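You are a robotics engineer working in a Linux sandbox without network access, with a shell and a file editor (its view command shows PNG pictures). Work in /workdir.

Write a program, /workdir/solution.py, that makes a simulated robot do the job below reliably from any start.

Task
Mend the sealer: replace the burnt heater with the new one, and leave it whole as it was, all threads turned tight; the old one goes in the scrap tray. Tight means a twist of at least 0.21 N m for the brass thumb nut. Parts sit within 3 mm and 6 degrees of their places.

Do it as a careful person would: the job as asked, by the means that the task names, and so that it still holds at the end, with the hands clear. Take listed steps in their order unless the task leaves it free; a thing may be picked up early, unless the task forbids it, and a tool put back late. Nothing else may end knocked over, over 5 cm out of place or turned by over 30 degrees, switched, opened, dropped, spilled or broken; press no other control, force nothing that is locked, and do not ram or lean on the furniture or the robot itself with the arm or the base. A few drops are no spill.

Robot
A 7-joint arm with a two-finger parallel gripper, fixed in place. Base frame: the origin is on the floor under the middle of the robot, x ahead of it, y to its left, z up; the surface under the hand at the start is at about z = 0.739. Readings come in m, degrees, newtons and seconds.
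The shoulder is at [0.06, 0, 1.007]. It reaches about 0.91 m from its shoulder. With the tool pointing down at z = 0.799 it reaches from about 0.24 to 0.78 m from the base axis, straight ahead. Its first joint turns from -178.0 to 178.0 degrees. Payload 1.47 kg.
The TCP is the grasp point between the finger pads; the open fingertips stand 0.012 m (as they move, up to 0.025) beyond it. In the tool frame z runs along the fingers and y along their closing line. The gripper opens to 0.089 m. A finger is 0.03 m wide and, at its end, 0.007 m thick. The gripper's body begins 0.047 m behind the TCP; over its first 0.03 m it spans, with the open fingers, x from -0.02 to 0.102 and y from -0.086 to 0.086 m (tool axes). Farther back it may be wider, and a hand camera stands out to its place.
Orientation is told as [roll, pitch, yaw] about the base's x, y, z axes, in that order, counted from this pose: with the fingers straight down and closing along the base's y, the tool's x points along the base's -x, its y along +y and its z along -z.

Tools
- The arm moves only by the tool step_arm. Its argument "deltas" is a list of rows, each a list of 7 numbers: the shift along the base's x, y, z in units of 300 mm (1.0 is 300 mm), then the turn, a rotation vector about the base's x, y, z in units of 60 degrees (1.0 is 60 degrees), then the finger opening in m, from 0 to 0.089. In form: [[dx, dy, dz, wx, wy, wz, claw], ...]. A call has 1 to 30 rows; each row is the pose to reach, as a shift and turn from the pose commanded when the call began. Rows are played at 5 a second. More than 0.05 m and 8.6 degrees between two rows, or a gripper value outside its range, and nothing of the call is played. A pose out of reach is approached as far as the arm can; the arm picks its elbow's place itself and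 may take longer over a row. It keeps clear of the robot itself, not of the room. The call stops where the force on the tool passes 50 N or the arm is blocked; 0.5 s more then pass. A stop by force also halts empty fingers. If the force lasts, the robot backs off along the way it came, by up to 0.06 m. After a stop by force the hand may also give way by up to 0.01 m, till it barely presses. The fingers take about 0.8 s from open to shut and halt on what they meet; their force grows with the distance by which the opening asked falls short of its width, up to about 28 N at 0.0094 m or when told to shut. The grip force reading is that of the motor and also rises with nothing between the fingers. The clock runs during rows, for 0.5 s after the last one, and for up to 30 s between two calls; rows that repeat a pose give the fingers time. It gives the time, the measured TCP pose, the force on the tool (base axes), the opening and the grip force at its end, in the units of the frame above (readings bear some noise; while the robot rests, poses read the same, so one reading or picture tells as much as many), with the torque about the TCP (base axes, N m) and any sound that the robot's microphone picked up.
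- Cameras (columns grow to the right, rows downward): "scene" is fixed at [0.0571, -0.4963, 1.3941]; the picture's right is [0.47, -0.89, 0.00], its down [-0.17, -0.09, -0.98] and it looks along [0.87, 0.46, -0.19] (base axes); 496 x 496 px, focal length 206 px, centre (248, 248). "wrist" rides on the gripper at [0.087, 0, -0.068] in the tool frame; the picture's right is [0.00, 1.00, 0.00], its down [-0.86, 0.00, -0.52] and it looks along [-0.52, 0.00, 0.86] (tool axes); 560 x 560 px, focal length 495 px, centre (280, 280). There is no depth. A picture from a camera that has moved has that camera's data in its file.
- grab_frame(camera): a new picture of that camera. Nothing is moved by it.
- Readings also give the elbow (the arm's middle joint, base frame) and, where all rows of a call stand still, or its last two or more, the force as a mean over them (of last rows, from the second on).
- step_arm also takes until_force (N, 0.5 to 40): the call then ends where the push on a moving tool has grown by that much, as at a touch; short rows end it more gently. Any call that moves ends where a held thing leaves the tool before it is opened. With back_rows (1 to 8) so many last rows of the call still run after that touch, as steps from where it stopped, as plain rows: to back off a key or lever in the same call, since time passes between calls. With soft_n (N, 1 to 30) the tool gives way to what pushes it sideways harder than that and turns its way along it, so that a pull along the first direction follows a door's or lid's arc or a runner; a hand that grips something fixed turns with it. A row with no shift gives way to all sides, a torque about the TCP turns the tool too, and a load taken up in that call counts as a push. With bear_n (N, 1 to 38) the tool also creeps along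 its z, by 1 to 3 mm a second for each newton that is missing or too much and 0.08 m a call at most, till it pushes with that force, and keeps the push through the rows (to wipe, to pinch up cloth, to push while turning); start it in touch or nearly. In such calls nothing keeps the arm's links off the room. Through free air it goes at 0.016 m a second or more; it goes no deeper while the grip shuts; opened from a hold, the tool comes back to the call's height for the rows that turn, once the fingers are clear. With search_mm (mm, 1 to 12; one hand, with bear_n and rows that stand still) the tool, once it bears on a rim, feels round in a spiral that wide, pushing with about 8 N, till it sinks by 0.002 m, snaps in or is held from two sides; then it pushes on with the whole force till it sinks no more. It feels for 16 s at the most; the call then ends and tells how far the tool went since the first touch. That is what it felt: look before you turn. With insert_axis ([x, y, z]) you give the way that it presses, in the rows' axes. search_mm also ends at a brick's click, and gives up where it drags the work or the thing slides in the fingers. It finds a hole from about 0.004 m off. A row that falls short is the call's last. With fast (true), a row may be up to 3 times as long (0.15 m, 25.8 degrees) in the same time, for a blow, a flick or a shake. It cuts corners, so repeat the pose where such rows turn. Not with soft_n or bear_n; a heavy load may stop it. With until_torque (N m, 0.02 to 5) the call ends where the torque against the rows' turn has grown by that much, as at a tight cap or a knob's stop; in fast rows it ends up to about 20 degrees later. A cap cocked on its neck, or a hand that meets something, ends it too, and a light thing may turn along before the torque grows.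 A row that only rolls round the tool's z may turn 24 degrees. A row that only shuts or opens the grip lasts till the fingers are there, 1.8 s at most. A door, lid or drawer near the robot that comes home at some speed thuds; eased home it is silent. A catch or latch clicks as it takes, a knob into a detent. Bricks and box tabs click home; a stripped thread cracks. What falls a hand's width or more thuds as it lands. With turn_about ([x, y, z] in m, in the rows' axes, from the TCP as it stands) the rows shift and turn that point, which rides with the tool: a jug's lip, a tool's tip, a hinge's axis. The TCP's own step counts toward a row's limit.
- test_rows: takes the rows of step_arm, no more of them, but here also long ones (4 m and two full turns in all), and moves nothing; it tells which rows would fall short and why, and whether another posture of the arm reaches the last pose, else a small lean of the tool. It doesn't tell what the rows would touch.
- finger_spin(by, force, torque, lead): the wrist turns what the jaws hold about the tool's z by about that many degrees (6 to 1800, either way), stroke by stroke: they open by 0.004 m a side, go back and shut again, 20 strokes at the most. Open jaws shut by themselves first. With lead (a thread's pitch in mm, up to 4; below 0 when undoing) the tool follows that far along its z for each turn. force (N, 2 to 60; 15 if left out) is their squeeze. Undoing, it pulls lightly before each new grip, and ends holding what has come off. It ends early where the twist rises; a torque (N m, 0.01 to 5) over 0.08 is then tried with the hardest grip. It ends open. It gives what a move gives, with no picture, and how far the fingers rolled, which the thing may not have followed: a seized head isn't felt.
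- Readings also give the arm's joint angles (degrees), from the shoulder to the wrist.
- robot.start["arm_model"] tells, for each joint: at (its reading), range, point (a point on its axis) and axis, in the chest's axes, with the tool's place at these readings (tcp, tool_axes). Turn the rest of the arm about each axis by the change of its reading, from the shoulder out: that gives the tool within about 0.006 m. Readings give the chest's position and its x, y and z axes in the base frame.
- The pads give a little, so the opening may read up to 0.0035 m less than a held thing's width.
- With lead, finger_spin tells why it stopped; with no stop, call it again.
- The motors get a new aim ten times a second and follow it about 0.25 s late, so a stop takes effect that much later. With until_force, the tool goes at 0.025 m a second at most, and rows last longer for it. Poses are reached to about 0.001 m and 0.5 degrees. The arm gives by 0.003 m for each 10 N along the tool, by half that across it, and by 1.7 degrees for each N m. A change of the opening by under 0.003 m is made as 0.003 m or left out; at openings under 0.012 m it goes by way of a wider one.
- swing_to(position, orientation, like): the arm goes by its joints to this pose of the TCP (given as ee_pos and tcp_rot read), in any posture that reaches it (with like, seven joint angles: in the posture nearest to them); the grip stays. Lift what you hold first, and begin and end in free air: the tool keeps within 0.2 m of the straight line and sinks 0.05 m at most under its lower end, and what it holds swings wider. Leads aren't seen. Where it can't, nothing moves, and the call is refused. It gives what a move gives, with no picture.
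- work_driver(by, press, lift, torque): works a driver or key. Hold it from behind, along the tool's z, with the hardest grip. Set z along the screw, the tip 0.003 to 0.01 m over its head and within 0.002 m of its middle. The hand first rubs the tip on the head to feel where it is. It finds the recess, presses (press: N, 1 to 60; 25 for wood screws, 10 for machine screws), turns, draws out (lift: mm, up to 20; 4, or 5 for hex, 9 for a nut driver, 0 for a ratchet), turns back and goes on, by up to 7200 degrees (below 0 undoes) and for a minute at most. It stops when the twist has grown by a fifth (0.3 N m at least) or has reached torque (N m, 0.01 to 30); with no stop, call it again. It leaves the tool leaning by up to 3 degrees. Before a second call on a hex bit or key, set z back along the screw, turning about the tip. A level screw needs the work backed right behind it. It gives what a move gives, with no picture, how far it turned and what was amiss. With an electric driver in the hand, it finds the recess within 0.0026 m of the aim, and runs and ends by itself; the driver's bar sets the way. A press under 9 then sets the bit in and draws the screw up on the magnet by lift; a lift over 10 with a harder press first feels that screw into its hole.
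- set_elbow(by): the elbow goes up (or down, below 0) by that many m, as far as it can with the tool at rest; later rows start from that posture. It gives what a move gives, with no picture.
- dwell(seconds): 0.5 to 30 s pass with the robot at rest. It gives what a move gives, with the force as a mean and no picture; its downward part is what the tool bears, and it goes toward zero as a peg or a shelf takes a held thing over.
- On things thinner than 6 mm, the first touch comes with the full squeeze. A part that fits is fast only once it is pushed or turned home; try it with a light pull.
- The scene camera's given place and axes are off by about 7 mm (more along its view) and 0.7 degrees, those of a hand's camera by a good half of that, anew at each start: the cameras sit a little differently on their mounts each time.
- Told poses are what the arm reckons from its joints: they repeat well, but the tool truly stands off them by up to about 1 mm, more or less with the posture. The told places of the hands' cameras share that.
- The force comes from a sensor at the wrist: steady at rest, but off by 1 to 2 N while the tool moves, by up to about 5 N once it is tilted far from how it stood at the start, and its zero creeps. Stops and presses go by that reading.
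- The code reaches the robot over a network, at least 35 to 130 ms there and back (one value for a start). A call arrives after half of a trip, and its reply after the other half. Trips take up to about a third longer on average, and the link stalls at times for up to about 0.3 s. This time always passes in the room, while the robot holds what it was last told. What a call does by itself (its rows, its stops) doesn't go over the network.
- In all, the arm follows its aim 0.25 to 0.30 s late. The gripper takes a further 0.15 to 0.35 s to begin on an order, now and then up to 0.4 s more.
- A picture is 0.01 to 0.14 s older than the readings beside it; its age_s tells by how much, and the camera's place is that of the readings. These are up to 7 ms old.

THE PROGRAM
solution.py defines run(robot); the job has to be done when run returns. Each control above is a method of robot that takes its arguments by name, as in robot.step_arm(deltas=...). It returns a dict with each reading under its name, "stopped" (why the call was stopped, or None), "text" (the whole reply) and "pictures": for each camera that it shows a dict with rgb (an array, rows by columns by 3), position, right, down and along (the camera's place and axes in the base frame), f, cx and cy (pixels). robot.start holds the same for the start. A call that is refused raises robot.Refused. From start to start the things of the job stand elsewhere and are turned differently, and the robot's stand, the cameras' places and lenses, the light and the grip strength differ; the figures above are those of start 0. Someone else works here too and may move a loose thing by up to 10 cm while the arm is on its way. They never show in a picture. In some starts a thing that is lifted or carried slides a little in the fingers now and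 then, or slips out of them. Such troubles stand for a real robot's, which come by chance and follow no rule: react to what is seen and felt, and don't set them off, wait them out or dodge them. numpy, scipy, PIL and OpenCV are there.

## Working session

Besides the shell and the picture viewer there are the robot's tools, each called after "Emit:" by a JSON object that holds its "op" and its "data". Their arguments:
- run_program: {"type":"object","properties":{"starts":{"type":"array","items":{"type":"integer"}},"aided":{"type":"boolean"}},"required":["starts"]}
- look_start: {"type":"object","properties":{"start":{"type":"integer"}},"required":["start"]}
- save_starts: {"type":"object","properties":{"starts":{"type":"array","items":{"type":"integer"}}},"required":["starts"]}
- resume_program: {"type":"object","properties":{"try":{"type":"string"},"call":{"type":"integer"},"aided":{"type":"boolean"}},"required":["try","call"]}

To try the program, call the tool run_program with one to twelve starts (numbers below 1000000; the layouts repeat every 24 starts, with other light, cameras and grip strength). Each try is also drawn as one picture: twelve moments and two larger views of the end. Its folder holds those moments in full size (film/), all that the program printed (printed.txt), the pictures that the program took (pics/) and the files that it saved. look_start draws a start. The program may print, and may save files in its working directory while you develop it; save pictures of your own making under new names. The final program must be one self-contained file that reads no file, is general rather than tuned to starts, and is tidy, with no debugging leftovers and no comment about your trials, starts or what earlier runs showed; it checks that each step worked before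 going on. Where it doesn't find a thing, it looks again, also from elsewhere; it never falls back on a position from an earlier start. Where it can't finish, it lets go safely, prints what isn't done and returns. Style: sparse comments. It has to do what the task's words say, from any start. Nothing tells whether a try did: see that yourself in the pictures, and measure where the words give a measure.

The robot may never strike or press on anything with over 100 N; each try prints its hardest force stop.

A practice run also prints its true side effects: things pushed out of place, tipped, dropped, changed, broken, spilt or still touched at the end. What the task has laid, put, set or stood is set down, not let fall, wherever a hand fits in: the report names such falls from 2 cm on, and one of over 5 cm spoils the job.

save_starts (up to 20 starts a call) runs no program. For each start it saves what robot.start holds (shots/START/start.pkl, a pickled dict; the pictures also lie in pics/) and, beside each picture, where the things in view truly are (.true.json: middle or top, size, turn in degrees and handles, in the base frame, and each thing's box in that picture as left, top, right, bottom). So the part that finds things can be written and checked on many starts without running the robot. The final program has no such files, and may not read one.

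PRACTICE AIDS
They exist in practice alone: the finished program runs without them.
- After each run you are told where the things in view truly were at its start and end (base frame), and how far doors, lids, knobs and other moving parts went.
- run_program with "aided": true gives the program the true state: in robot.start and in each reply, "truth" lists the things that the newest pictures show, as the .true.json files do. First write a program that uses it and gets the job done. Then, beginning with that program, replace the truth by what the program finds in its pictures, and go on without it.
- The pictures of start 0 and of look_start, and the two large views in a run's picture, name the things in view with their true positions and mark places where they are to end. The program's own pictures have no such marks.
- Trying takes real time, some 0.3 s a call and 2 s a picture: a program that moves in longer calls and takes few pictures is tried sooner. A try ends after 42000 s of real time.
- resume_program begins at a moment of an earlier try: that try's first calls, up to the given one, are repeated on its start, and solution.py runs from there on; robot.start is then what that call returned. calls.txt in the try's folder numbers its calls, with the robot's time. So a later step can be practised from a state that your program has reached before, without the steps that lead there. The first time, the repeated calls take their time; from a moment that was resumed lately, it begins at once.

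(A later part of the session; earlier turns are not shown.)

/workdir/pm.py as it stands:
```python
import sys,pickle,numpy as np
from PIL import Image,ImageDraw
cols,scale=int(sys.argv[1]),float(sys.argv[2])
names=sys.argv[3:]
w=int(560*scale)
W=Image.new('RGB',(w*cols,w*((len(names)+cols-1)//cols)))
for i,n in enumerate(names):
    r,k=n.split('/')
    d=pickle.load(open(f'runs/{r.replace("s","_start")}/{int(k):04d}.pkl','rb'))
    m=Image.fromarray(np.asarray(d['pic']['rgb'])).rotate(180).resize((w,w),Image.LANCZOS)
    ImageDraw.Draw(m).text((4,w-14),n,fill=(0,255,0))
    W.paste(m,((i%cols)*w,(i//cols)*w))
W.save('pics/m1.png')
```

Emit:
{"op": "run_program", "data": {"starts": [201,202,203,204,205,206,207,208,209,210,211,212]}}

```text
start 201: the program ran to its end; ended at 1003 s after 546 calls; force stops 0; side effects: none; picture: runs/055_start201/film.png
truly, at the start (base frame, m): insulating washer middle [0.517, 0.452, 0.785], turned -35.0 degrees; insulating washer middle [0.573, 0.412, 0.785], turned -35.0 degrees; heater middle [0.338, 0.543, 0.751], turned -4.0 degrees; heater middle [0.573, 0.412, 0.801], turned -35.0 degrees; knurled fin wheel middle [0.517, 0.452, 0.825], turned -35.0 degrees; knurled fin wheel middle [0.573, 0.412, 0.825], turned -35.0 degrees; bronze wheel collar middle [0.517, 0.452, 0.845], turned -35.0 degrees; bronze wheel collar middle [0.573, 0.412, 0.845], turned -35.0 degrees; bearing bridge middle [0.545, 0.432, 0.857], turned -35.0 degrees; brass thumb nut middle [0.464, 0.49, 0.869], turned -35.0 degrees; brass thumb nut middle [0.627, 0.374, 0.869], turned -35.0 degrees; burnt heater middle [0.517, 0.452, 0.801], turned -35.0 degrees; scrap tray top [0.361, 0.795, 0.744], turned -35.0 degrees
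truly, at the end (base frame, m): knurled fin wheel middle [0.517, 0.452, 0.825], turned -35.0 degrees; knurled fin wheel middle [0.573, 0.412, 0.825], turned -35.0 degrees; bearing bridge middle [0.545, 0.432, 0.857], turned -35.0 degrees; brass thumb nut middle [0.464, 0.49, 0.869], turned -21.0 degrees; brass thumb nut middle [0.627, 0.374, 0.869], turned -13.0 degrees; burnt heater middle [0.359, 0.79, 0.755], turned 49.0 degrees; scrap tray top [0.361, 0.795, 0.744], turned -35.0 degrees
Trying again: the new heater slid in the fingers
The sealer is mended.

start 202: the program ran to its end; ended at 1015 s after 538 calls; force stops 0; side effects: none; picture: runs/055_start202/film.png
truly, at the start (base frame, m): insulating washer middle [0.698, 0.109, 0.788], turned -58.0 degrees; heater middle [0.553, 0.339, 0.754], turned 62.0 degrees; heater middle [0.698, 0.109, 0.804], turned -58.0 degrees; knurled fin wheel middle [0.661, 0.167, 0.829], turned -58.0 degrees; knurled fin wheel middle [0.698, 0.109, 0.829], turned -58.0 degrees; bearing bridge middle [0.679, 0.138, 0.86], turned -58.0 degrees; brass thumb nut middle [0.626, 0.222, 0.873], turned -58.0 degrees; brass thumb nut middle [0.733, 0.053, 0.873], turned -58.0 degrees; scrap tray top [0.647, 0.544, 0.747], turned -58.0 degrees
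truly, at the end (base frame, m): knurled fin wheel middle [0.661, 0.167, 0.829], turned -57.0 degrees; knurled fin wheel middle [0.698, 0.109, 0.829], turned -58.0 degrees; bearing bridge middle [0.679, 0.138, 0.86], turned -57.0 degrees; brass thumb nut middle [0.626, 0.222, 0.873], turned -37.0 degrees; brass thumb nut middle [0.733, 0.053, 0.873], turned -39.0 degrees; burnt heater middle [0.646, 0.544, 0.758], turned 22.0 degrees; scrap tray top [0.647, 0.544, 0.747], turned -58.0 degrees
Trying again: the new heater is not where it was
The sealer is mended.

start 203: the program ran to its end; ended at 1795 s after 785 calls; force stops 0; side effects: none; picture: runs/055_start203/film.png
truly, at the start (base frame, m): insulating washer middle [0.551, 0.387, 0.778], turned -42.0 degrees; insulating washer middle [0.602, 0.341, 0.778], turned -42.0 degrees; heater middle [0.537, 0.222, 0.744], turned 35.0 degrees; heater middle [0.602, 0.341, 0.794], turned -42.0 degrees; knurled fin wheel middle [0.551, 0.387, 0.818], turned -42.0 degrees; knurled fin wheel middle [0.602, 0.341, 0.818], turned -42.0 degrees; bearing bridge middle [0.577, 0.364, 0.85], turned -42.0 degrees; brass thumb nut middle [0.502, 0.431, 0.862], turned -42.0 degrees; brass thumb nut middle [0.651, 0.297, 0.862], turned -42.0 degrees; burnt heater middle [0.551, 0.388, 0.794], turned -42.0 degrees; scrap tray top [0.36, 0.498, 0.737], turned -100.0 degrees; scrap tray middle [0.36, 0.498, 0.748], turned -100.0 degrees
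truly, at the end (base frame, m): 
Trying again: the right thumb nut was not set down
Trying again: a move was stopped (stopped in row 4: the held thing left the tool; the commanded pose is now th
Trying again: the bridge was not found
Trying again: the bridge was not found
Trying again: the bridge was not found
Trying again: the bridge was not found
Trying again: the bridge was not found
Trying again: the bridge was not found
Stopped because the bridge was not found.
Not done: take off the bridge; take off the collar; take off the wheel; put the burnt heater in the scrap tray

start 204: the program ran to its end; ended at 1083 s after 590 calls; force stops 0; side effects: none; picture: runs/055_start204/film.png
truly, at the start (base frame, m): insulating washer middle [0.622, -0.2, 0.791], turned -95.0 degrees; insulating washer middle [0.617, -0.269, 0.791], turned -95.0 degrees; heater middle [0.49, -0.279, 0.757], turned 129.0 degrees; heater middle [0.617, -0.269, 0.807], turned -95.0 degrees; knurled fin wheel middle [0.622, -0.2, 0.832], turned -95.0 degrees; knurled fin wheel middle [0.617, -0.269, 0.832], turned -95.0 degrees; bearing bridge middle [0.62, -0.235, 0.863], turned -95.0 degrees; brass thumb nut middle [0.628, -0.135, 0.876], turned -95.0 degrees; brass thumb nut middle [0.611, -0.334, 0.876], turned -95.0 degrees; burnt heater middle [0.622, -0.2, 0.807], turned -95.0 degrees; scrap tray top [0.839, 0.109, 0.75], turned -95.0 degrees
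truly, at the end (base frame, m): insulating washer middle [0.623, -0.2, 0.791], turned -95.0 degrees; insulating washer middle [0.617, -0.269, 0.791], turned -95.0 degrees; heater middle [0.623, -0.2, 0.807], turned -170.0 degrees; heater middle [0.617, -0.269, 0.807], turned -95.0 degrees; knurled fin wheel middle [0.623, -0.2, 0.832], turned -94.0 degrees; knurled fin wheel middle [0.617, -0.269, 0.832], turned -95.0 degrees; bearing bridge middle [0.62, -0.235, 0.863], turned -94.0 degrees; brass thumb nut middle [0.628, -0.135, 0.876], turned -74.0 degrees; brass thumb nut middle [0.611, -0.334, 0.876], turned -74.0 degrees; burnt heater middle [0.834, 0.108, 0.761], turned 20.0 degrees; scrap tray top [0.839, 0.109, 0.75], turned -95.0 degrees
Trying again: the burnt heater slid in the fingers
Trying again: the new heater slid in the fingers
Trying again: a move was stopped (stopped in row 3: the held thing left the tool; the commanded pose is now th
Trying again: the right thumb nut did not get tight
The sealer is mended.

start 205: the program ran to its end; ended at 1084 s after 566 calls; force stops 0; side effects: none; picture: runs/055_start205/film.png
truly, at the start (base frame, m): insulating washer middle [0.516, -0.467, 0.777], turned -133.0 degrees; insulating washer middle [0.469, -0.517, 0.777], turned -133.0 degrees; heater middle [0.552, -0.607, 0.743], turned -42.0 degrees; heater middle [0.469, -0.517, 0.793], turned -133.0 degrees; knurled fin wheel middle [0.516, -0.467, 0.818], turned -133.0 degrees; knurled fin wheel middle [0.469, -0.517, 0.818], turned -133.0 degrees; bronze wheel collar middle [0.516, -0.467, 0.837], turned -133.0 degrees; bronze wheel collar middle [0.469, -0.517, 0.837], turned -133.0 degrees; bearing bridge middle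 [0.492, -0.492, 0.849], turned -133.0 degrees; brass thumb nut middle [0.561, -0.42, 0.862], turned -133.0 degrees; brass thumb nut middle [0.424, -0.565, 0.862], turned -133.0 degrees; burnt heater middle [0.516, -0.467, 0.793], turned -133.0 degrees; scrap tray top [0.669, -0.256, 0.736], turned -33.0 degrees
truly, at the end (base frame, m): knurled fin wheel middle [0.516, -0.467, 0.818], turned -132.0 degrees; knurled fin wheel middle [0.469, -0.517, 0.818], turned -133.0 degrees; bearing bridge middle [0.492, -0.493, 0.849], turned -134.0 degrees; brass thumb nut middle [0.561, -0.42, 0.862], turned -144.0 degrees; brass thumb nut middle [0.424, -0.565, 0.862], turned -133.0 degrees; burnt heater middle [0.676, -0.261, 0.747], turned -132.0 degrees; scrap tray top [0.676, -0.26, 0.736], turned -32.0 degrees
Trying again: a move was stopped (stopped in row 13: the held thing left the tool; the commanded pose is now t
Trying again: the wheel is not where it was
The sealer is mended.

start 206: the program ran to its end; ended at 1200 s after 593 calls; force stops 0; side effects: none; picture: runs/055_start206/film.png
truly, at the start (base frame, m): insulating washer middle [0.713, 0.122, 0.79], turned -55.0 degrees; insulating washer middle [0.753, 0.065, 0.79], turned -55.0 degrees; heater middle [0.635, -0.001, 0.756], turned 98.0 degrees; heater middle [0.753, 0.065, 0.806], turned -55.0 degrees; knurled fin wheel middle [0.713, 0.122, 0.831], turned -55.0 degrees; knurled fin wheel middle [0.753, 0.065, 0.831], turned -55.0 degrees; bronze wheel collar middle [0.713, 0.122, 0.85], turned -55.0 degrees; bronze wheel collar middle [0.753, 0.065, 0.85], turned -55.0 degrees; bearing bridge middle [0.733, 0.093, 0.862], turned -55.0 degrees; brass thumb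 nut middle [0.676, 0.175, 0.875], turned -55.0 degrees; burnt heater middle [0.713, 0.122, 0.806], turned -55.0 degrees; scrap tray top [0.551, 0.288, 0.749], turned 83.0 degrees; scrap tray middle [0.551, 0.288, 0.76], turned 83.0 degrees
truly, at the end (base frame, m): knurled fin wheel middle [0.713, 0.121, 0.831], turned -55.0 degrees; knurled fin wheel middle [0.753, 0.065, 0.831], turned -55.0 degrees; bearing bridge middle [0.734, 0.093, 0.862], turned -55.0 degrees; burnt heater middle [0.551, 0.287, 0.76], turned -37.0 degrees; scrap tray top [0.551, 0.288, 0.749], turned 83.0 degrees
Trying again: the bridge slid in the fingers
The sealer is mended.

start 207: the program ran to its end; ended at 989 s after 521 calls; force stops 0; side effects: none; picture: runs/055_start207/film.png
truly, at the start (base frame, m): insulating washer middle [0.524, 0.448, 0.777], turned -33.0 degrees; insulating washer middle [0.582, 0.411, 0.777], turned -33.0 degrees; heater middle [0.434, 0.369, 0.743], turned -116.0 degrees; heater middle [0.582, 0.411, 0.793], turned -33.0 degrees; knurled fin wheel middle [0.524, 0.448, 0.817], turned -33.0 degrees; knurled fin wheel middle [0.582, 0.411, 0.817], turned -33.0 degrees; bronze wheel collar middle [0.524, 0.448, 0.837], turned -33.0 degrees; bronze wheel collar middle [0.582, 0.411, 0.837], turned -33.0 degrees; bearing bridge middle [0.553, 0.43, 0.849], turned -33.0 degrees; brass thumb nut middle [0.468, 0.483, 0.861], turned -33.0 degrees; brass thumb nut middle [0.637, 0.376, 0.861], turned -33.0 degrees; burnt heater middle [0.523, 0.448, 0.793], turned -33.0 degrees; scrap tray top [0.355, 0.613, 0.736], turned -125.0 degrees
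truly, at the end (base frame, m): knurled fin wheel middle [0.523, 0.448, 0.817], turned -33.0 degrees; knurled fin wheel middle [0.582, 0.411, 0.817], turned -33.0 degrees; bearing bridge middle [0.553, 0.429, 0.849], turned -32.0 degrees; brass thumb nut middle [0.468, 0.483, 0.861], turned -10.0 degrees; brass thumb nut middle [0.637, 0.376, 0.861], turned -10.0 degrees; burnt heater middle [0.355, 0.613, 0.747], turned -35.0 degrees; scrap tray top [0.355, 0.613, 0.736], turned -125.0 degrees
The sealer is mended.

start 208: the program ran to its end; ended at 982 s after 523 calls; force stops 0; side effects: none; picture: runs/055_start208/film.png
truly, at the start (base frame, m): heater middle [0.708, -0.35, 0.747], turned -10.0 degrees; knurled fin wheel middle [0.615, -0.292, 0.822], turned -104.0 degrees; knurled fin wheel middle [0.598, -0.359, 0.822], turned -104.0 degrees; bearing bridge middle [0.606, -0.325, 0.853], turned -104.0 degrees; brass thumb nut middle [0.631, -0.228, 0.866], turned -104.0 degrees; brass thumb nut middle [0.581, -0.422, 0.866], turned -104.0 degrees; scrap tray top [0.88, -0.024, 0.74], turned -104.0 degrees
truly, at the end (base frame, m): knurled fin wheel middle [0.615, -0.292, 0.822], turned -105.0 degrees; knurled fin wheel middle [0.598, -0.359, 0.822], turned -104.0 degrees; bearing bridge middle [0.607, -0.325, 0.853], turned -104.0 degrees; brass thumb nut middle [0.631, -0.228, 0.866], turned -82.0 degrees; brass thumb nut middle [0.581, -0.422, 0.866], turned -84.0 degrees; burnt heater middle [0.88, -0.023, 0.751], turned -14.0 degrees; scrap tray top [0.88, -0.024, 0.74], turned -104.0 degrees
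The sealer is mended.

start 209: the program ran to its end; ended at 994 s after 529 calls; force stops 0; side effects: none; picture: runs/055_start209/film.png
truly, at the start (base frame, m): insulating washer middle [0.623, -0.283, 0.79], turned -93.0 degrees; insulating washer middle [0.619, -0.351, 0.79], turned -93.0 degrees; heater middle [0.448, -0.215, 0.756], turned 103.0 degrees; heater middle [0.619, -0.351, 0.806], turned -93.0 degrees; knurled fin wheel middle [0.623, -0.283, 0.83], turned -93.0 degrees; knurled fin wheel middle [0.619, -0.351, 0.83], turned -93.0 degrees; bearing bridge middle [0.621, -0.317, 0.862], turned -93.0 degrees; brass thumb nut middle [0.626, -0.217, 0.874], turned -93.0 degrees; brass thumb nut middle [0.615, -0.417, 0.874], turned -93.0 degrees; burnt heater middle [0.623, -0.282, 0.806], turned -93.0 degrees; scrap tray top [0.83, 0.032, 0.749], turned -93.0 degrees
truly, at the end (base frame, m): insulating washer middle [0.622, -0.282, 0.79], turned -93.0 degrees; insulating washer middle [0.619, -0.351, 0.79], turned -93.0 degrees; heater middle [0.623, -0.283, 0.806], turned 103.0 degrees; heater middle [0.619, -0.351, 0.806], turned -93.0 degrees; knurled fin wheel middle [0.623, -0.283, 0.83], turned -93.0 degrees; knurled fin wheel middle [0.619, -0.351, 0.83], turned -93.0 degrees; bearing bridge middle [0.621, -0.318, 0.862], turned -93.0 degrees; brass thumb nut middle [0.626, -0.217, 0.874], turned -74.0 degrees; brass thumb nut middle [0.615, -0.417, 0.874], turned -108.0 degrees; burnt heater middle [0.83, 0.031, 0.76], turned -8.0 degrees; scrap tray top [0.83, 0.032, 0.749], turned -93.0 degrees
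The sealer is mended.

start 210: the program ran to its end; ended at 985 s after 530 calls; force stops 0; side effects: none; picture: runs/055_start210/film.png
truly, at the start (base frame, m): insulating washer middle [0.662, 0.183, 0.793], turned -54.0 degrees; insulating washer middle [0.702, 0.126, 0.793], turned -54.0 degrees; heater middle [0.548, 0.123, 0.759], turned -74.0 degrees; heater middle [0.702, 0.127, 0.809], turned -54.0 degrees; knurled fin wheel middle [0.662, 0.183, 0.833], turned -54.0 degrees; knurled fin wheel middle [0.702, 0.126, 0.833], turned -54.0 degrees; bronze wheel collar middle [0.662, 0.183, 0.853], turned -54.0 degrees; bronze wheel collar middle [0.702, 0.126, 0.853], turned -54.0 degrees; bearing bridge middle [0.682, 0.155, 0.865], turned -54.0 degrees; brass thumb nut middle [0.624, 0.236, 0.877], turned -54.0 degrees; brass thumb nut middle [0.741, 0.073, 0.877], turned -54.0 degrees; burnt heater middle [0.662, 0.183, 0.809], turned -54.0 degrees; scrap tray top [0.627, 0.558, 0.752], turned -54.0 degrees
truly, at the end (base frame, m): knurled fin wheel middle [0.662, 0.183, 0.833], turned -56.0 degrees; knurled fin wheel middle [0.702, 0.126, 0.833], turned -54.0 degrees; bearing bridge middle [0.683, 0.154, 0.865], turned -54.0 degrees; brass thumb nut middle [0.624, 0.236, 0.877], turned -34.0 degrees; brass thumb nut middle [0.741, 0.073, 0.877], turned -37.0 degrees; burnt heater middle [0.627, 0.557, 0.763], turned 26.0 degrees; scrap tray top [0.628, 0.558, 0.752], turned -54.0 degrees
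Trying again: a move was stopped (stopped in row 5: the held thing left the tool; the commanded pose is now th
The sealer is mended.

start 211: the program ran to its end; ended at 973 s after 533 calls; force stops 0; side effects: none; picture: runs/055_start211/film.png
truly, at the start (base frame, m): insulating washer middle [0.42, -0.506, 0.781], turned -127.0 degrees; insulating washer middle [0.378, -0.561, 0.781], turned -127.0 degrees; heater middle [0.307, -0.377, 0.747], turned -5.0 degrees; knurled fin wheel middle [0.42, -0.506, 0.821], turned -127.0 degrees; knurled fin wheel middle [0.378, -0.561, 0.821], turned -127.0 degrees; bronze wheel collar middle [0.42, -0.506, 0.841], turned -127.0 degrees; bearing bridge middle [0.399, -0.534, 0.853], turned -127.0 degrees; brass thumb nut middle [0.459, -0.454, 0.865], turned -127.0 degrees; brass thumb nut middle [0.338, -0.614, 0.865], turned -127.0 degrees; burnt heater middle [0.42, -0.506, 0.797], turned -127.0 degrees; scrap tray top [0.768, -0.362, 0.74], turned -127.0 degrees
truly, at the end (base frame, m): knurled fin wheel middle [0.42, -0.506, 0.821], turned -127.0 degrees; knurled fin wheel middle [0.378, -0.561, 0.821], turned -127.0 degrees; bearing bridge middle [0.399, -0.534, 0.853], turned -127.0 degrees; brass thumb nut middle [0.459, -0.454, 0.865], turned -107.0 degrees; brass thumb nut middle [0.338, -0.614, 0.865], turned -109.0 degrees; burnt heater middle [0.767, -0.361, 0.751], turned -17.0 degrees; scrap tray top [0.768, -0.362, 0.74], turned -127.0 degrees
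The sealer is mended.

start 212: the program ran to its end; ended at 1098 s after 598 calls; force stops 0; side effects: none; picture: runs/055_start212/film.png
truly, at the start (base frame, m): insulating washer middle [0.624, 0.277, 0.781], turned -50.0 degrees; insulating washer middle [0.669, 0.224, 0.781], turned -50.0 degrees; heater middle [0.474, 0.42, 0.747], turned -54.0 degrees; heater middle [0.669, 0.224, 0.797], turned -50.0 degrees; knurled fin wheel middle [0.624, 0.277, 0.822], turned -50.0 degrees; knurled fin wheel middle [0.669, 0.224, 0.822], turned -50.0 degrees; bronze wheel collar middle [0.624, 0.277, 0.841], turned -50.0 degrees; bronze wheel collar middle [0.669, 0.224, 0.841], turned -50.0 degrees; bearing bridge middle [0.646, 0.25, 0.853], turned -50.0 degrees; brass thumb nut middle [0.581, 0.327, 0.866], turned -50.0 degrees; brass thumb nut middle [0.711, 0.174, 0.866], turned -50.0 degrees; burnt heater middle [0.624, 0.277, 0.797], turned -50.0 degrees; scrap tray top [0.557, 0.648, 0.74], turned -50.0 degrees
truly, at the end (base frame, m): knurled fin wheel middle [0.624, 0.277, 0.822], turned -50.0 degrees; knurled fin wheel middle [0.669, 0.224, 0.822], turned -50.0 degrees; bearing bridge middle [0.647, 0.251, 0.853], turned -49.0 degrees; brass thumb nut middle [0.581, 0.327, 0.866], turned -34.0 degrees; brass thumb nut middle [0.711, 0.174, 0.866], turned -29.0 degrees; burnt heater middle [0.558, 0.648, 0.751], turned 41.0 degrees; scrap tray top [0.557, 0.648, 0.74], turned -50.0 degrees
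Trying again: the new heater slid in the fingers
Trying again: the wheel is not where it was
Trying again: a move was stopped (stopped in row 1: the held thing left the tool; the commanded pose is now th
Trying again: a move was stopped (stopped in row 3: the held thing left the tool; the commanded pose is now th
Trying again: the right thumb nut slid in the fingers
The sealer is mended.
```

```bash
cd /workdir; grep -n -B12 -A22 "PRINT Trying again: a move" runs/055_start203/log.txt | cut -c1-200 | head -50; grep -B10 -A6 "was not set down" runs/055_start203/log.txt | cut -c1-200
```

```text
313-PRINT Trying again: the right thumb nut was not set down
314-187 t351 remove.take_stock.find_again.locate.search.look_at.go_over p-190.8,-112.8,221.9 r-0.2,25.1,-165.5 F-0.0,0.7,-0.1 T-0.08,0.07,-0.02 g88.8 q-9,12,24,115,-9,29,6  
315-188 LOOK remove.take_stock.find_again.locate.search.look_at right thumb nut
316-   FIND 0.90 [41.1 35.9 19.1] y0.0 | 0.16 [ -55.1 -153.3  -25.3] y0.0
317-189 t355 remove.lift_off.hover_over_seat.go_over p-0.2,-0.4,185.4 r-0.1,0.0,137.8 F0.5,0.1,0.0 T-0.07,-0.03,0.00 g88.8 q20,36,21,77,-13,69,84  
318-190 t356 remove.lift_off.reach_down.travel p-0.3,0.0,180.6 r-0.1,0.0,137.8 F0.3,0.1,-0.2 T-0.06,-0.02,0.01 g43.6 q20,36,21,77,-13,69,85  
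319-191 t359 remove.lift_off.reach_down p0.0,-0.4,138.8 r-0.1,0.0,137.8 F0.2,0.4,0.2 T-0.05,0.03,0.01 g43.6 q20,38,20,81,-14,63,85  
320-192 t361 remove.lift_off.close_on.jaws p0.2,-0.3,138.9 r-0.1,0.0,137.8 F0.5,0.7,0.3 T-0.06,0.02,0.01 g28.0 q20,38,20,81,-14,63,85  
321-193 t364 remove.lift_off.draw_off.pull p-0.1,-0.0,172.4 r-0.1,0.0,137.8 F-0.2,0.1,-1.9 T0.01,0.04,0.01 g28.0 q21,36,20,78,-13,67,84  
322-194 t366 remove.lay_aside.set_down.go_over p-46.6,-52.1,186.3 r-0.2,-0.1,137.8 F0.2,0.1,0.2 T-0.04,0.01,0.01 g0.0 q14,27,20,90,-10,64,78  stopped in row 4: the held thing left the tool; the comman
323-195 t366 back_off p-46.8,-51.9,186.4 r-0.1,0.0,137.8 F0.1,0.1,0.2 T-0.05,0.00,0.00 g0.0 q14,28,20,90,-10,64,78  
324-196 t367 back_off p-46.8,-51.9,186.4 r-0.1,0.0,137.8 F0.2,0.2,0.1 T-0.05,0.01,0.00 g0.0 q14,28,20,90,-10,64,78  
325:PRINT Trying again: a move was stopped (stopped in row 4: the held thing left the tool; the commanded pose is now the measured one)
326-197 t371 remove.take_stock.find_again.locate.search.look_at.go_over p-42.1,-66.4,221.2 r-0.2,25.2,-150.6 F0.1,0.4,0.1 T-0.07,0.04,-0.01 g88.8 q1,8,29,121,-7,28,5  
327-198 LOOK remove.take_stock.find_again.locate.search.look_at bridge
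328-   FIND 0.34 [ 77.2 -69.3  36.6] y137.9 | 0.34 [ 69.8 -93.6  33.2] y137.8
329-   FIND 0.87 [ -4.4 -29.6  -2. ] y137.9 | 0.79 [ 67.2 -56.4  31.8] y137.9
330-199 t378 remove.take_stock.find_again.locate.search.look_at.go_over p-73.4,-72.9,299.6 r0.0,30.1,-80.3 F0.3,0.5,-0.1 T-0.08,0.02,0.02 g88.8 q-10,19,30,90,22,69,-88  
331-200 LOOK remove.take_stock.find_again.locate.search.look_at bridge
332-   FIND 0.45 [52.  56.5 30.2] y137.9 | 0.43 [97.  15.6 56.2] y137.9
333-   FIND 0.88 [ 43.5 -31.4  25.2] y137.9 | 0.88 [ 22.4 -12.3  13. ] y137.9
334-201 t387 remove.take_stock.find_again.locate.search.look_at.go_over p-13.1,-53.6,299.0 r0.2,29.9,139.8 F0.1,0.1,0.1 T-0.03,0.01,0.00 g88.8 q17,20,33,89,-42,78,99  
335-202 LOOK remove.take_stock.find_again.locate.search.look_at bridge
336-   FIND 0.46 [-13.4 -87.7  -8. ] y137.8 | 0.45 [-100.8  -91.   -58.3] y137.8
337-   FIND 0.87 [-50.7 -12.  -29.2] y137.8 | 0.87 [-24.3 -11.  -14. ] y137.9
338-203 t395 remove.take_stock.find_again.locate.search.sweep.go_over p8.7,-134.1,514.1 r0.2,20.1,-147.2 F0.1,0.0,-0.1 T-0.02,0.00,0.01 g88.8 q3,-6,27,83,3,82,-2  
339-204 t398 remove.take_stock.find_again.locate.search.sweep.swing p287.9,-25.5,534.2 r0.1,34.1,-118.0 F0.2,0.1,0.2 T-0.04,-0.01,0.00 g88.8 q59,6,3,73,-0,66,0  
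340-205 t400 remove.take_stock.find_again.locate.search.sweep p288.2,-26.0,533.8 r0.1,34.1,-118.0 F0.0,0.0,0.1 T-0.03,0.00,0.01 g88.8 q59,6,3,74,-1,66,0  
341-206 LOOK remove.take_stock.find_again.locate.search.sweep bridge
342-207 t401 remove.take_stock.find_again.locate.search.sweep.swing p33.3,-16.7,534.8 r-0.1,33.9,-142.1 F0.3,0.6,0.2 T-0.08,0.03,-0.02 g88.8 q44,7,-7,73,1,66,-1  
343-208 t402 remove.take_stock.find_again.locate.search.sweep p35.0,-15.4,534.0 r0.1,33.9,-141.9 F0.2,-0.1,0.1 T-0.02,-0.01,-0.01 g88.8 q44,7,-7,73,1,66,-1  
344-209 LOOK remove.take_stock.find_again.locate.search.sweep bridge
345-210 t404 remove.take_stock.find_again.locate.search.sweep.swing p-201.3,-111.2,534.4 r-0.1,34.0,-166.1 F-0.3,-0.0,0.1 T-0.01,0.05,0.01 g88.8 q15,6,-1,73,0,66,-0  
346-211 t404 remove.take_stock.find_again.locate.search.sweep p-200.7,-109.9,533.8 r0.0,34.0,-166.0 F0.5,0.2,-0.2 T-0.07,-0.04,-0.04 g88.8 q15,7,-1,73,0,66,-0  
347-212 LOOK remove.take_stock.find_again.locate.search.sweep bridge
178 t331 remove.unscrew.stroke p-100.5,-0.6,156.4 r0.2,-0.2,-116.8 F-1.1,-2.6,-0.1 T-0.04,0.12,-0.02 g29.2 q10,46,27,68,-20,71,-27  
179 t333 remove.unscrew.stroke p-100.8,0.3,157.6 r0.0,-0.2,-43.6 F-1.5,-0.3,-0.3 T-0.05,0.05,0.02 g29.2 q3,50,40,66,-31,74,-95  
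180 t336 remove.unscrew.pull p-99.2,0.3,166.9 r0.0,-0.1,-43.6 F0.3,0.3,-0.9 T-0.07,0.00,0.00 g29.2 q4,49,40,66,-30,75,-95  
181 t337 remove.unscrew.draw_off.pull p-99.7,0.6,172.0 r-0.1,-0.1,-43.6 F0.1,0.4,-0.7 T-0.04,0.04,0.00 g29.2 q4,49,40,65,-30,76,-96  
182 t340 remove.lay_aside.set_down.go_over p-200.7,-100.0,66.8 r0.1,-0.1,-39.0 F0.2,0.8,-0.4 T-0.10,0.07,0.01 g29.2 q-15,47,39,88,-33,57,-108  
183 LOOK remove.lay_aside.set_down.has_slid right thumb nut
   FIND 0.81 [0.3 0.3 0. ] y0.0
184 t342 remove.lay_aside.set_down p-200.5,-99.4,40.5 r0.1,-0.1,-38.9 F0.4,0.4,0.0 T-0.09,0.01,0.02 g0.0 q-14,49,38,88,-35,54,-107  stopped in row 6: the held thing left the tool; the commanded 
185 t343 back_off p-200.5,-99.3,40.6 r0.1,-0.1,-38.9 F0.5,0.5,0.1 T-0.10,0.01,0.02 g0.0 q-14,49,38,88,-35,54,-107  
186 t346 back_off p-201.0,-99.7,178.1 r0.2,-0.1,-38.9 F-0.0,0.4,-0.1 T-0.05,0.06,0.00 g0.0 q-16,39,43,82,-27,70,-111  
PRINT Trying again: the right thumb nut was not set down
187 t351 remove.take_stock.find_again.locate.search.look_at.go_over p-190.8,-112.8,221.9 r-0.2,25.1,-165.5 F-0.0,0.7,-0.1 T-0.08,0.07,-0.02 g88.8 q-9,12,24,115,-9,29,6  
188 LOOK remove.take_stock.find_again.locate.search.look_at right thumb nut
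   FIND 0.90 [41.1 35.9 19.1] y0.0 | 0.16 [ -55.1 -153.3  -25.3] y0.0
189 t355 remove.lift_off.hover_over_seat.go_over p-0.2,-0.4,185.4 r-0.1,0.0,137.8 F0.5,0.1,0.0 T-0.07,-0.03,0.00 g88.8 q20,36,21,77,-13,69,84  
190 t356 remove.lift_off.reach_down.travel p-0.3,0.0,180.6 r-0.1,0.0,137.8 F0.3,0.1,-0.2 T-0.06,-0.02,0.01 g43.6 q20,36,21,77,-13,69,85  
191 t359 remove.lift_off.reach_down p0.0,-0.4,138.8 r-0.1,0.0,137.8 F0.2,0.4,0.2 T-0.05,0.03,0.01 g43.6 q20,38,20,81,-14,63,85  
```

```bash
cd /workdir && python3 pm.py 3 0.8 055s203/198 055s203/200 055s203/202
```

```text
(no output)
```

View /workdir/pics/m1.png

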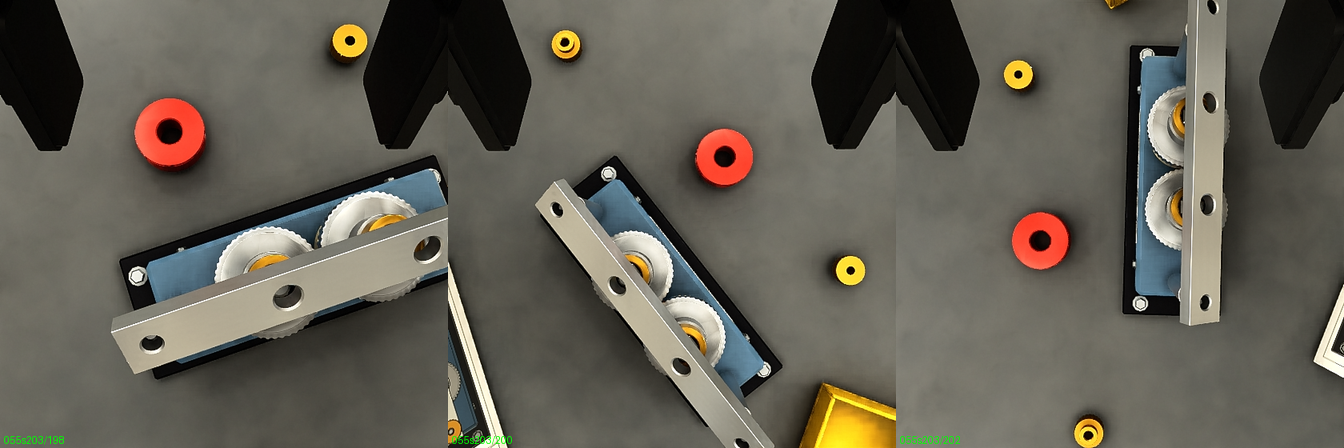

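```bash
cd /workdir && for r in 021 022 023 026 032 044 048 052 053 055; do grep -H "held thing left\|passed its limit" runs/${r}_*/log.txt | grep -v PRINT; done | sed -E 's/runs\///; s/\/log.txt:/ /; s/ r[-0-9.,]+ F.* g/ g/; s/ q[-0-9,]+//; s/: the held.*//; s/: the force.*/ FORCE/; s/stopped in//; s/_start/s/; s/ t[0-9]+//' | cut -c1-130; cat harness/drop2.py
```

```text
021s107 182 remove.lay_aside.set_down.go_over p-105.0,-9.4,186.6 g0.0   row 4
021s107 278 fit.slide_on.go_over p200.7,-202.0,184.3 g0.0   row 4
021s112 283 fit.take_stock.lay_aside.set_down p240.2,-199.9,52.2 g0.0   row 5
021s112 325 fit.take.pick_up.travel p0.0,-180.7,56.5 g0.0   row 3
022s109 194 remove.lay_aside.set_down.go_over p-20.5,-160.6,169.6 g0.0 heard: thud  row 9
022s109 244 fit.take.pick_up.travel p-43.0,119.6,58.5 g44.4   row 3
022s113 205 remove.lay_aside.set_down.go_over p259.2,-1.1,186.3 g0.0 heard: thud  row 9
022s113 275 fit.slide_on.go_over p164.2,-139.8,195.8 g0.0 heard: thud  row 8
022s113 302 fit.take.pick_up.travel p245.8,-7.3,58.8 g0.0   row 3
022s114 215 remove.lift_off.draw_off.pull p34.9,0.5,159.6 g0.0   row 17
022s119 216 remove.lay_aside.set_down.go_over p219.8,-0.2,196.3 g6.9 heard: thud  row 7
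023s122 215 remove.lift_off.draw_off.pull p34.5,-0.2,137.6 g12.0   row 10
023s122 272 fit.slide_on.go_over p339.8,-97.5,184.5 g4.7   row 5
023s125 200 remove.lay_aside.set_down.go_over p-101.8,-2.7,179.1 g0.0   row 1
023s125 309 fit.take.pick_up.travel p21.1,-159.9,57.0 g0.0   row 3
023s127 265 fit.slide_on.go_over p278.2,-3.2,185.7 g0.0 heard: thud  row 6
023s129 216 remove.lay_aside.set_down.go_over p0.3,-180.6,65.9 g0.0   row 12
023s130 259 fit.slide_on.go_over p238.2,0.4,183.0 g0.0   row 4
026s135 391 screw_on.slide_on.go_over p-158.1,-115.2,186.9 g0.0 heard: thud  row 6
026s136 393 screw_on.screw_down.tighten.stroke p100.2,-0.5,157.9 g29.6   row 2 FORCE
026s139 216 remove.lay_aside.set_down.go_over p280.2,-100.6,179.7 g0.0 heard: thud  row 11
026s139 277 fit.slide_on.go_over p272.1,-98.7,197.1 g0.0   row 5
026s139 337 screw_on.slide_on.go_over p202.9,-0.1,186.0 g0.0 heard: thud  row 6
032s153 294 fit.slide_on.go_over p200.2,-201.3,56.8 g0.0   row 1
032s153 401 screw_on.screw_down.tighten.stroke p100.8,2.9,147.9 g29.7   row 2 FORCE
044s155 205 remove.lay_aside.set_down.go_over p21.3,-187.9,186.1 g0.0 heard: thud  row 8
044s155 247 fit.take.pick_up.travel p-65.8,-131.8,58.8 g44.4   row 3
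044s155 248 back_off p-65.9,-131.7,58.9 g0.0   row 1
044s156 216 remove.lay_aside.set_down.go_over p320.6,-59.0,94.4 g0.0 heard: thud  row 14
044s159 331 screw_on.slide_on.go_over p149.3,-70.3,186.0 g0.0 heard: thud  row 7
044s166 279 fit.slide_on.go_over p-40.7,-112.4,185.8 g13.5 heard: thud  row 6
048s174 182 remove.lay_aside.set_down.go_over p-139.1,-79.9,185.8 g0.0 heard: thud  row 5
048s178 277 fit.take.pick_up.travel p220.7,-201.5,68.5 g21.6   row 3
048s178 407 screw_on.take.pick_up.travel p-159.3,-120.5,56.0 g0.0   row 3
052s188 182 remove.lay_aside.set_down.go_over p-141.2,-86.3,185.8 g0.0 heard: thud  row 5
052s188 241 scrap.take.pick_up.travel p346.0,-59.3,58.9 g44.4   row 3
052s188 242 back_off p346.2,-59.1,58.9 g0.0   row 1
052s188 290 fit.take.pick_up.travel p259.9,-161.0,69.1 g0.0   row 3
052s188 291 back_off p260.1,-160.7,69.3 g0.0   row 1
052s188 317 fit.take.pick_up.travel p-160.5,-120.6,56.8 g0.0   row 3
052s189 216 remove.lay_aside.set_down.go_over p321.2,-19.4,172.7 g11.6 heard: thud  row 12
053s195 300 fit.slide_on.go_over p200.7,-180.4,185.8 g0.0 heard: thud  row 5
053s195 343 screw_on.take.pick_up.travel p121.8,-139.3,52.8 g0.0   row 3 FORCE
053s195 355 screw_on.slide_on.go_over p102.2,-141.1,185.3 g0.0   row 5
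055s203 184 remove.lay_aside.set_down p-200.5,-99.4,40.5 g0.0   row 6
055s203 194 remove.lay_aside.set_down.go_over p-46.6,-52.1,186.3 g0.0   row 4
055s204 299 fit.take.pick_up.travel p-120.0,-220.2,58.2 g43.2   row 3
055s205 216 remove.lay_aside.set_down.go_over p259.8,-179.8,142.7 g0.0 heard: thud  row 13
055s210 205 remove.lay_aside.set_down.go_over p100.6,-64.1,185.6 g0.0 heard: thud  row 5
055s212 332 fit.slide_on.go_over p-0.2,-179.5,63.7 g0.0   row 1
055s212 431 screw_on.take.pick_up.travel p-160.4,-119.9,56.5 g0.0   row 3

# ---- harness: let parts fall over the sealer during the job ----
_TN={'left thumb nut':'brass thumb nut','right thumb nut':'brass thumb nut','bridge':'bearing bridge','collar':'bronze wheel collar','wheel':'knurled fin wheel','burnt heater':'burnt heater','new heater':'heater'}
_go = Workplace.go_over
_H = dict(rng=None, done=set())
def _go_over(job, tcp, axes):
    arm, S = job.arm, job.sealer
    if job.hold and sys._getframe(1).f_code.co_name in ('set_down', 'slide_on'):
        if _H['rng'] is None: _H['rng'] = np.random.default_rng(int(abs(S.origin[0]) * 1e6) + SEED)
        rng = _H['rng']; M = np.array([heading(S.yaw + 90), heading(S.yaw), UP])
        part = job.held; key = (part.name, sys._getframe(1).f_code.co_name)
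        pts = [arm.aim + (tcp - arm.aim) * t for t in np.linspace(0, 1, 60)]
        pts = [p for p in pts if abs((M @ (p - S.origin))[0]) < .15 and abs((M @ (p - S.origin))[1]) < .065 and np.linalg.norm((p - part.seat)[:2]) > .01]
        if pts and key not in _H['done']:
            _H['done'].add(key)
            if rng.random() < CHANCE:
                p = at_height(pts[rng.integers(len(pts))], S.origin[2] + (.196 if part.kind is WHEEL else .186))
                _go(job, *drawn_into_reach(p, arm.aim_axes))
                arm.jaws(arm.gap + .012); arm.robot.dwell(seconds=2); arm.jaws(0.0)
                ts = []
                for cam in ('scene', 'wrist'):
                    ts += [t for t in arm.robot.grab_frame(camera=cam).get('truth') or [] if t['name'] == _TN[part.name]]
                ts = {(*np.round(M @ (t['centre'] - S.origin) * 1000).astype(int).tolist(), t['tilt']) for t in ts if np.linalg.norm((t['centre'] - S.at(-SHAFT_U))[:2]) > .004 and not any(is_near(t['centre'], [o.place], .005) for o in job.nuts if o is not part)}
                print(f'DROP {part.name} {key[1]} at {np.round(M @ (p - S.origin) * 1000)[:2]} -> {ts}')
                raise Failure('-')
    _go(job, tcp, axes)
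Workplace.go_over = _go_over
```

```bash
cd /workdir && for f in runs/024_* runs/025_*; do echo "== $f"; cut -c1-110 $f/printed.txt | grep -v "again: -" | uniq -c | sed 's/^ *//' | head -9; done 2>/dev/null | head -120
```

```text
== runs/024_start104
1 DROP left thumb nut set_down at [142. -42.] -> set()
6 Trying again: the hand cannot get at the left thumb nut
1 Stopped because the hand cannot get at the left thumb nut.
1 Not done: take off the left thumb nut; take off the right thumb nut; take off the bridge; take off the collar;
== runs/024_start105
1 DROP left thumb nut set_down at [122. -45.] -> set()
1 DROP new heater slide_on at [55. -3.] -> {(72, -85, 11, 0)}
1 DROP collar slide_on at [ 71. -44.] -> {(71, -263, 6, 180)}
1 DROP bridge slide_on at [  0. -18.] -> {(-1, -160, 5, 180)}
1 The sealer is mended.
== runs/024_start109
1 DROP bridge set_down at [ -7. -60.] -> {(-4, -94, 6, 0)}
1 DROP collar set_down at [ 37. -61.] -> {(18, -59, 10, 166)}
1 Trying again: the new heater slid in the fingers
1 Trying again: a move was stopped (stopped in row 6: the held thing left the tool; the commanded pose is now th
1 Trying again: the collar is out of the hand's reach
1 Trying again: the hand cannot get at the collar
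1 Trying again: the collar is out of the hand's reach
1 Trying again: the collar was not gripped
1 Trying again: the collar is out of the hand's reach
== runs/024_start113
1 DROP right thumb nut set_down at [-121.  -41.] -> {(-232, -61, 8, 180)}
1 DROP collar set_down at [111.  -0.] -> {(83, -74, 17, 90)}
1 DROP burnt heater set_down at [133. -22.] -> {(-2300, -1532, -60740, 96)}
1 Trying again: a move was stopped (the arm fell short)
5 Trying again: it found no way there; nothing moved
1 Going on although it found no way there; nothing moved.
7 Trying again: it found no way there; nothing moved
1 Stopped because it found no way there; nothing moved.
1 Not done: put the burnt heater in the scrap tray; fit the new heater; fit the wheel; fit the collar; fit the b
== runs/024_start121
1 Trying again: the left thumb nut was not gripped
1 DROP left thumb nut slide_on at [111. -28.] -> {(-588, -283, -728, 46)}
1 Trying again: the right thumb nut is not where it was
6 Trying again: the right thumb nut was not found
1 Stopped because the right thumb nut was not found.
1 Not done: screw the right thumb nut tight.
== runs/024_start128
1 Trying again: the collar was not gripped
1 DROP collar slide_on at [116.  18.] -> {(510, -1998, -724, 90)}
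2 Trying again: the collar is out of the hand's reach
1 Trying again: the collar was not found
2 Trying again: the collar is out of the hand's reach
1 Stopped because the collar was not found.
1 Not done: fit the collar; fit the bridge; screw the left thumb nut tight; screw the right thumb nut tight.
== runs/024_start13
1 DROP right thumb nut set_down at [-114.   -7.] -> set()
1 DROP new heater slide_on at [26. 18.] -> set()
1 DROP collar slide_on at [ 85. -61.] -> set()
1 DROP bridge slide_on at [ -0. -37.] -> set()
1 Trying again: a move was stopped (stopped in row 14: the held thing left the tool; the commanded pose is now t
1 The sealer is mended.
== runs/024_start17
1 Trying again: a move was stopped (stopped in row 17: the held thing left the tool; the commanded pose is now t
6 Trying again: the hand cannot get at the left thumb nut
1 Stopped because the hand cannot get at the left thumb nut.
1 Not done: take off the left thumb nut; take off the right thumb nut; take off the bridge; take off the collar;
== runs/024_start22
1 DROP burnt heater set_down at [ 88. -58.] -> {(90, -82, 29, 90)}
6 Trying again: a move was stopped (the arm fell short)
1 Going on although a move was stopped (the arm fell short).
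1 DROP collar slide_on at [132. -38.] -> {(137, -76, 7, 0)}
1 Not done: put the burnt heater in the scrap tray.
== runs/024_start8
1 DROP right thumb nut set_down at [-129.  -57.] -> {(-89, -222, 9, 180)}
1 DROP bridge set_down at [-76. -57.] -> set()
1 DROP collar slide_on at [88. -0.] -> {(426, -603, -723, 90)}
1 Trying again: the collar is out of the hand's reach
2 Trying again: the collar was not found
1 Trying again: the collar is out of the hand's reach
1 Trying again: the collar was not found
1 Trying again: the collar is out of the hand's reach
1 Stopped because the collar was not found.
== runs/024_start9
1 DROP left thumb nut set_down at [115. -31.] -> {(157, 70, 7, 0)}
1 DROP right thumb nut set_down at [-119.  -29.] -> set()
2 Trying again: the right thumb nut was not found
1 DROP bridge set_down at [ -0. -52.] -> {(4, -115, 5, 0)}
1 DROP collar set_down at [ 33. -10.] -> {(-611, -28, 16, 90)}
1 Trying again: the collar was not found
1 Trying again: a move was stopped (stopped in row 3: the held thing left the tool; the commanded pose is now th
1 DROP wheel slide_on at [ 55. -19.] -> {(3853, 1491, -706, 90)}
4 Trying again: a move was stopped (the arm fell short)
== runs/024_start96
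1 DROP collar set_down at [59. -9.] -> {(234, -173, 6, 180)}
1 DROP burnt heater set_down at [ 91. -26.] -> {(-17, -164, 17, 12)}
1 Trying again: the burnt heater is not where it was
1 Trying again: the wheel slid in the fingers
1 DROP collar slide_on at [45. -9.] -> {(172, -177, 6, 0)}
1 The sealer is mended.
== runs/025_start1
1 Trying again: the burnt heater is not where it was
1 burnt [0][0] burnt [163][180] burnt [][180]
== runs/025_start101
1 burnt [0][0] burnt [0][0] burnt [0][0]
== runs/025_start103
1 Trying again: the burnt heater was not gripped
1 burnt [0][0] burnt [][180] burnt [180][180]
== runs/025_start110
1 burnt [0][0] burnt [0][0] burnt [0][0]
== runs/025_start22
1 Trying again: the burnt heater is not where it was
1 burnt [0][0] burnt [0][0] burnt [0][0]
== runs/025_start7
1 burnt [0][0] burnt [0][0] burnt [0][0]
```

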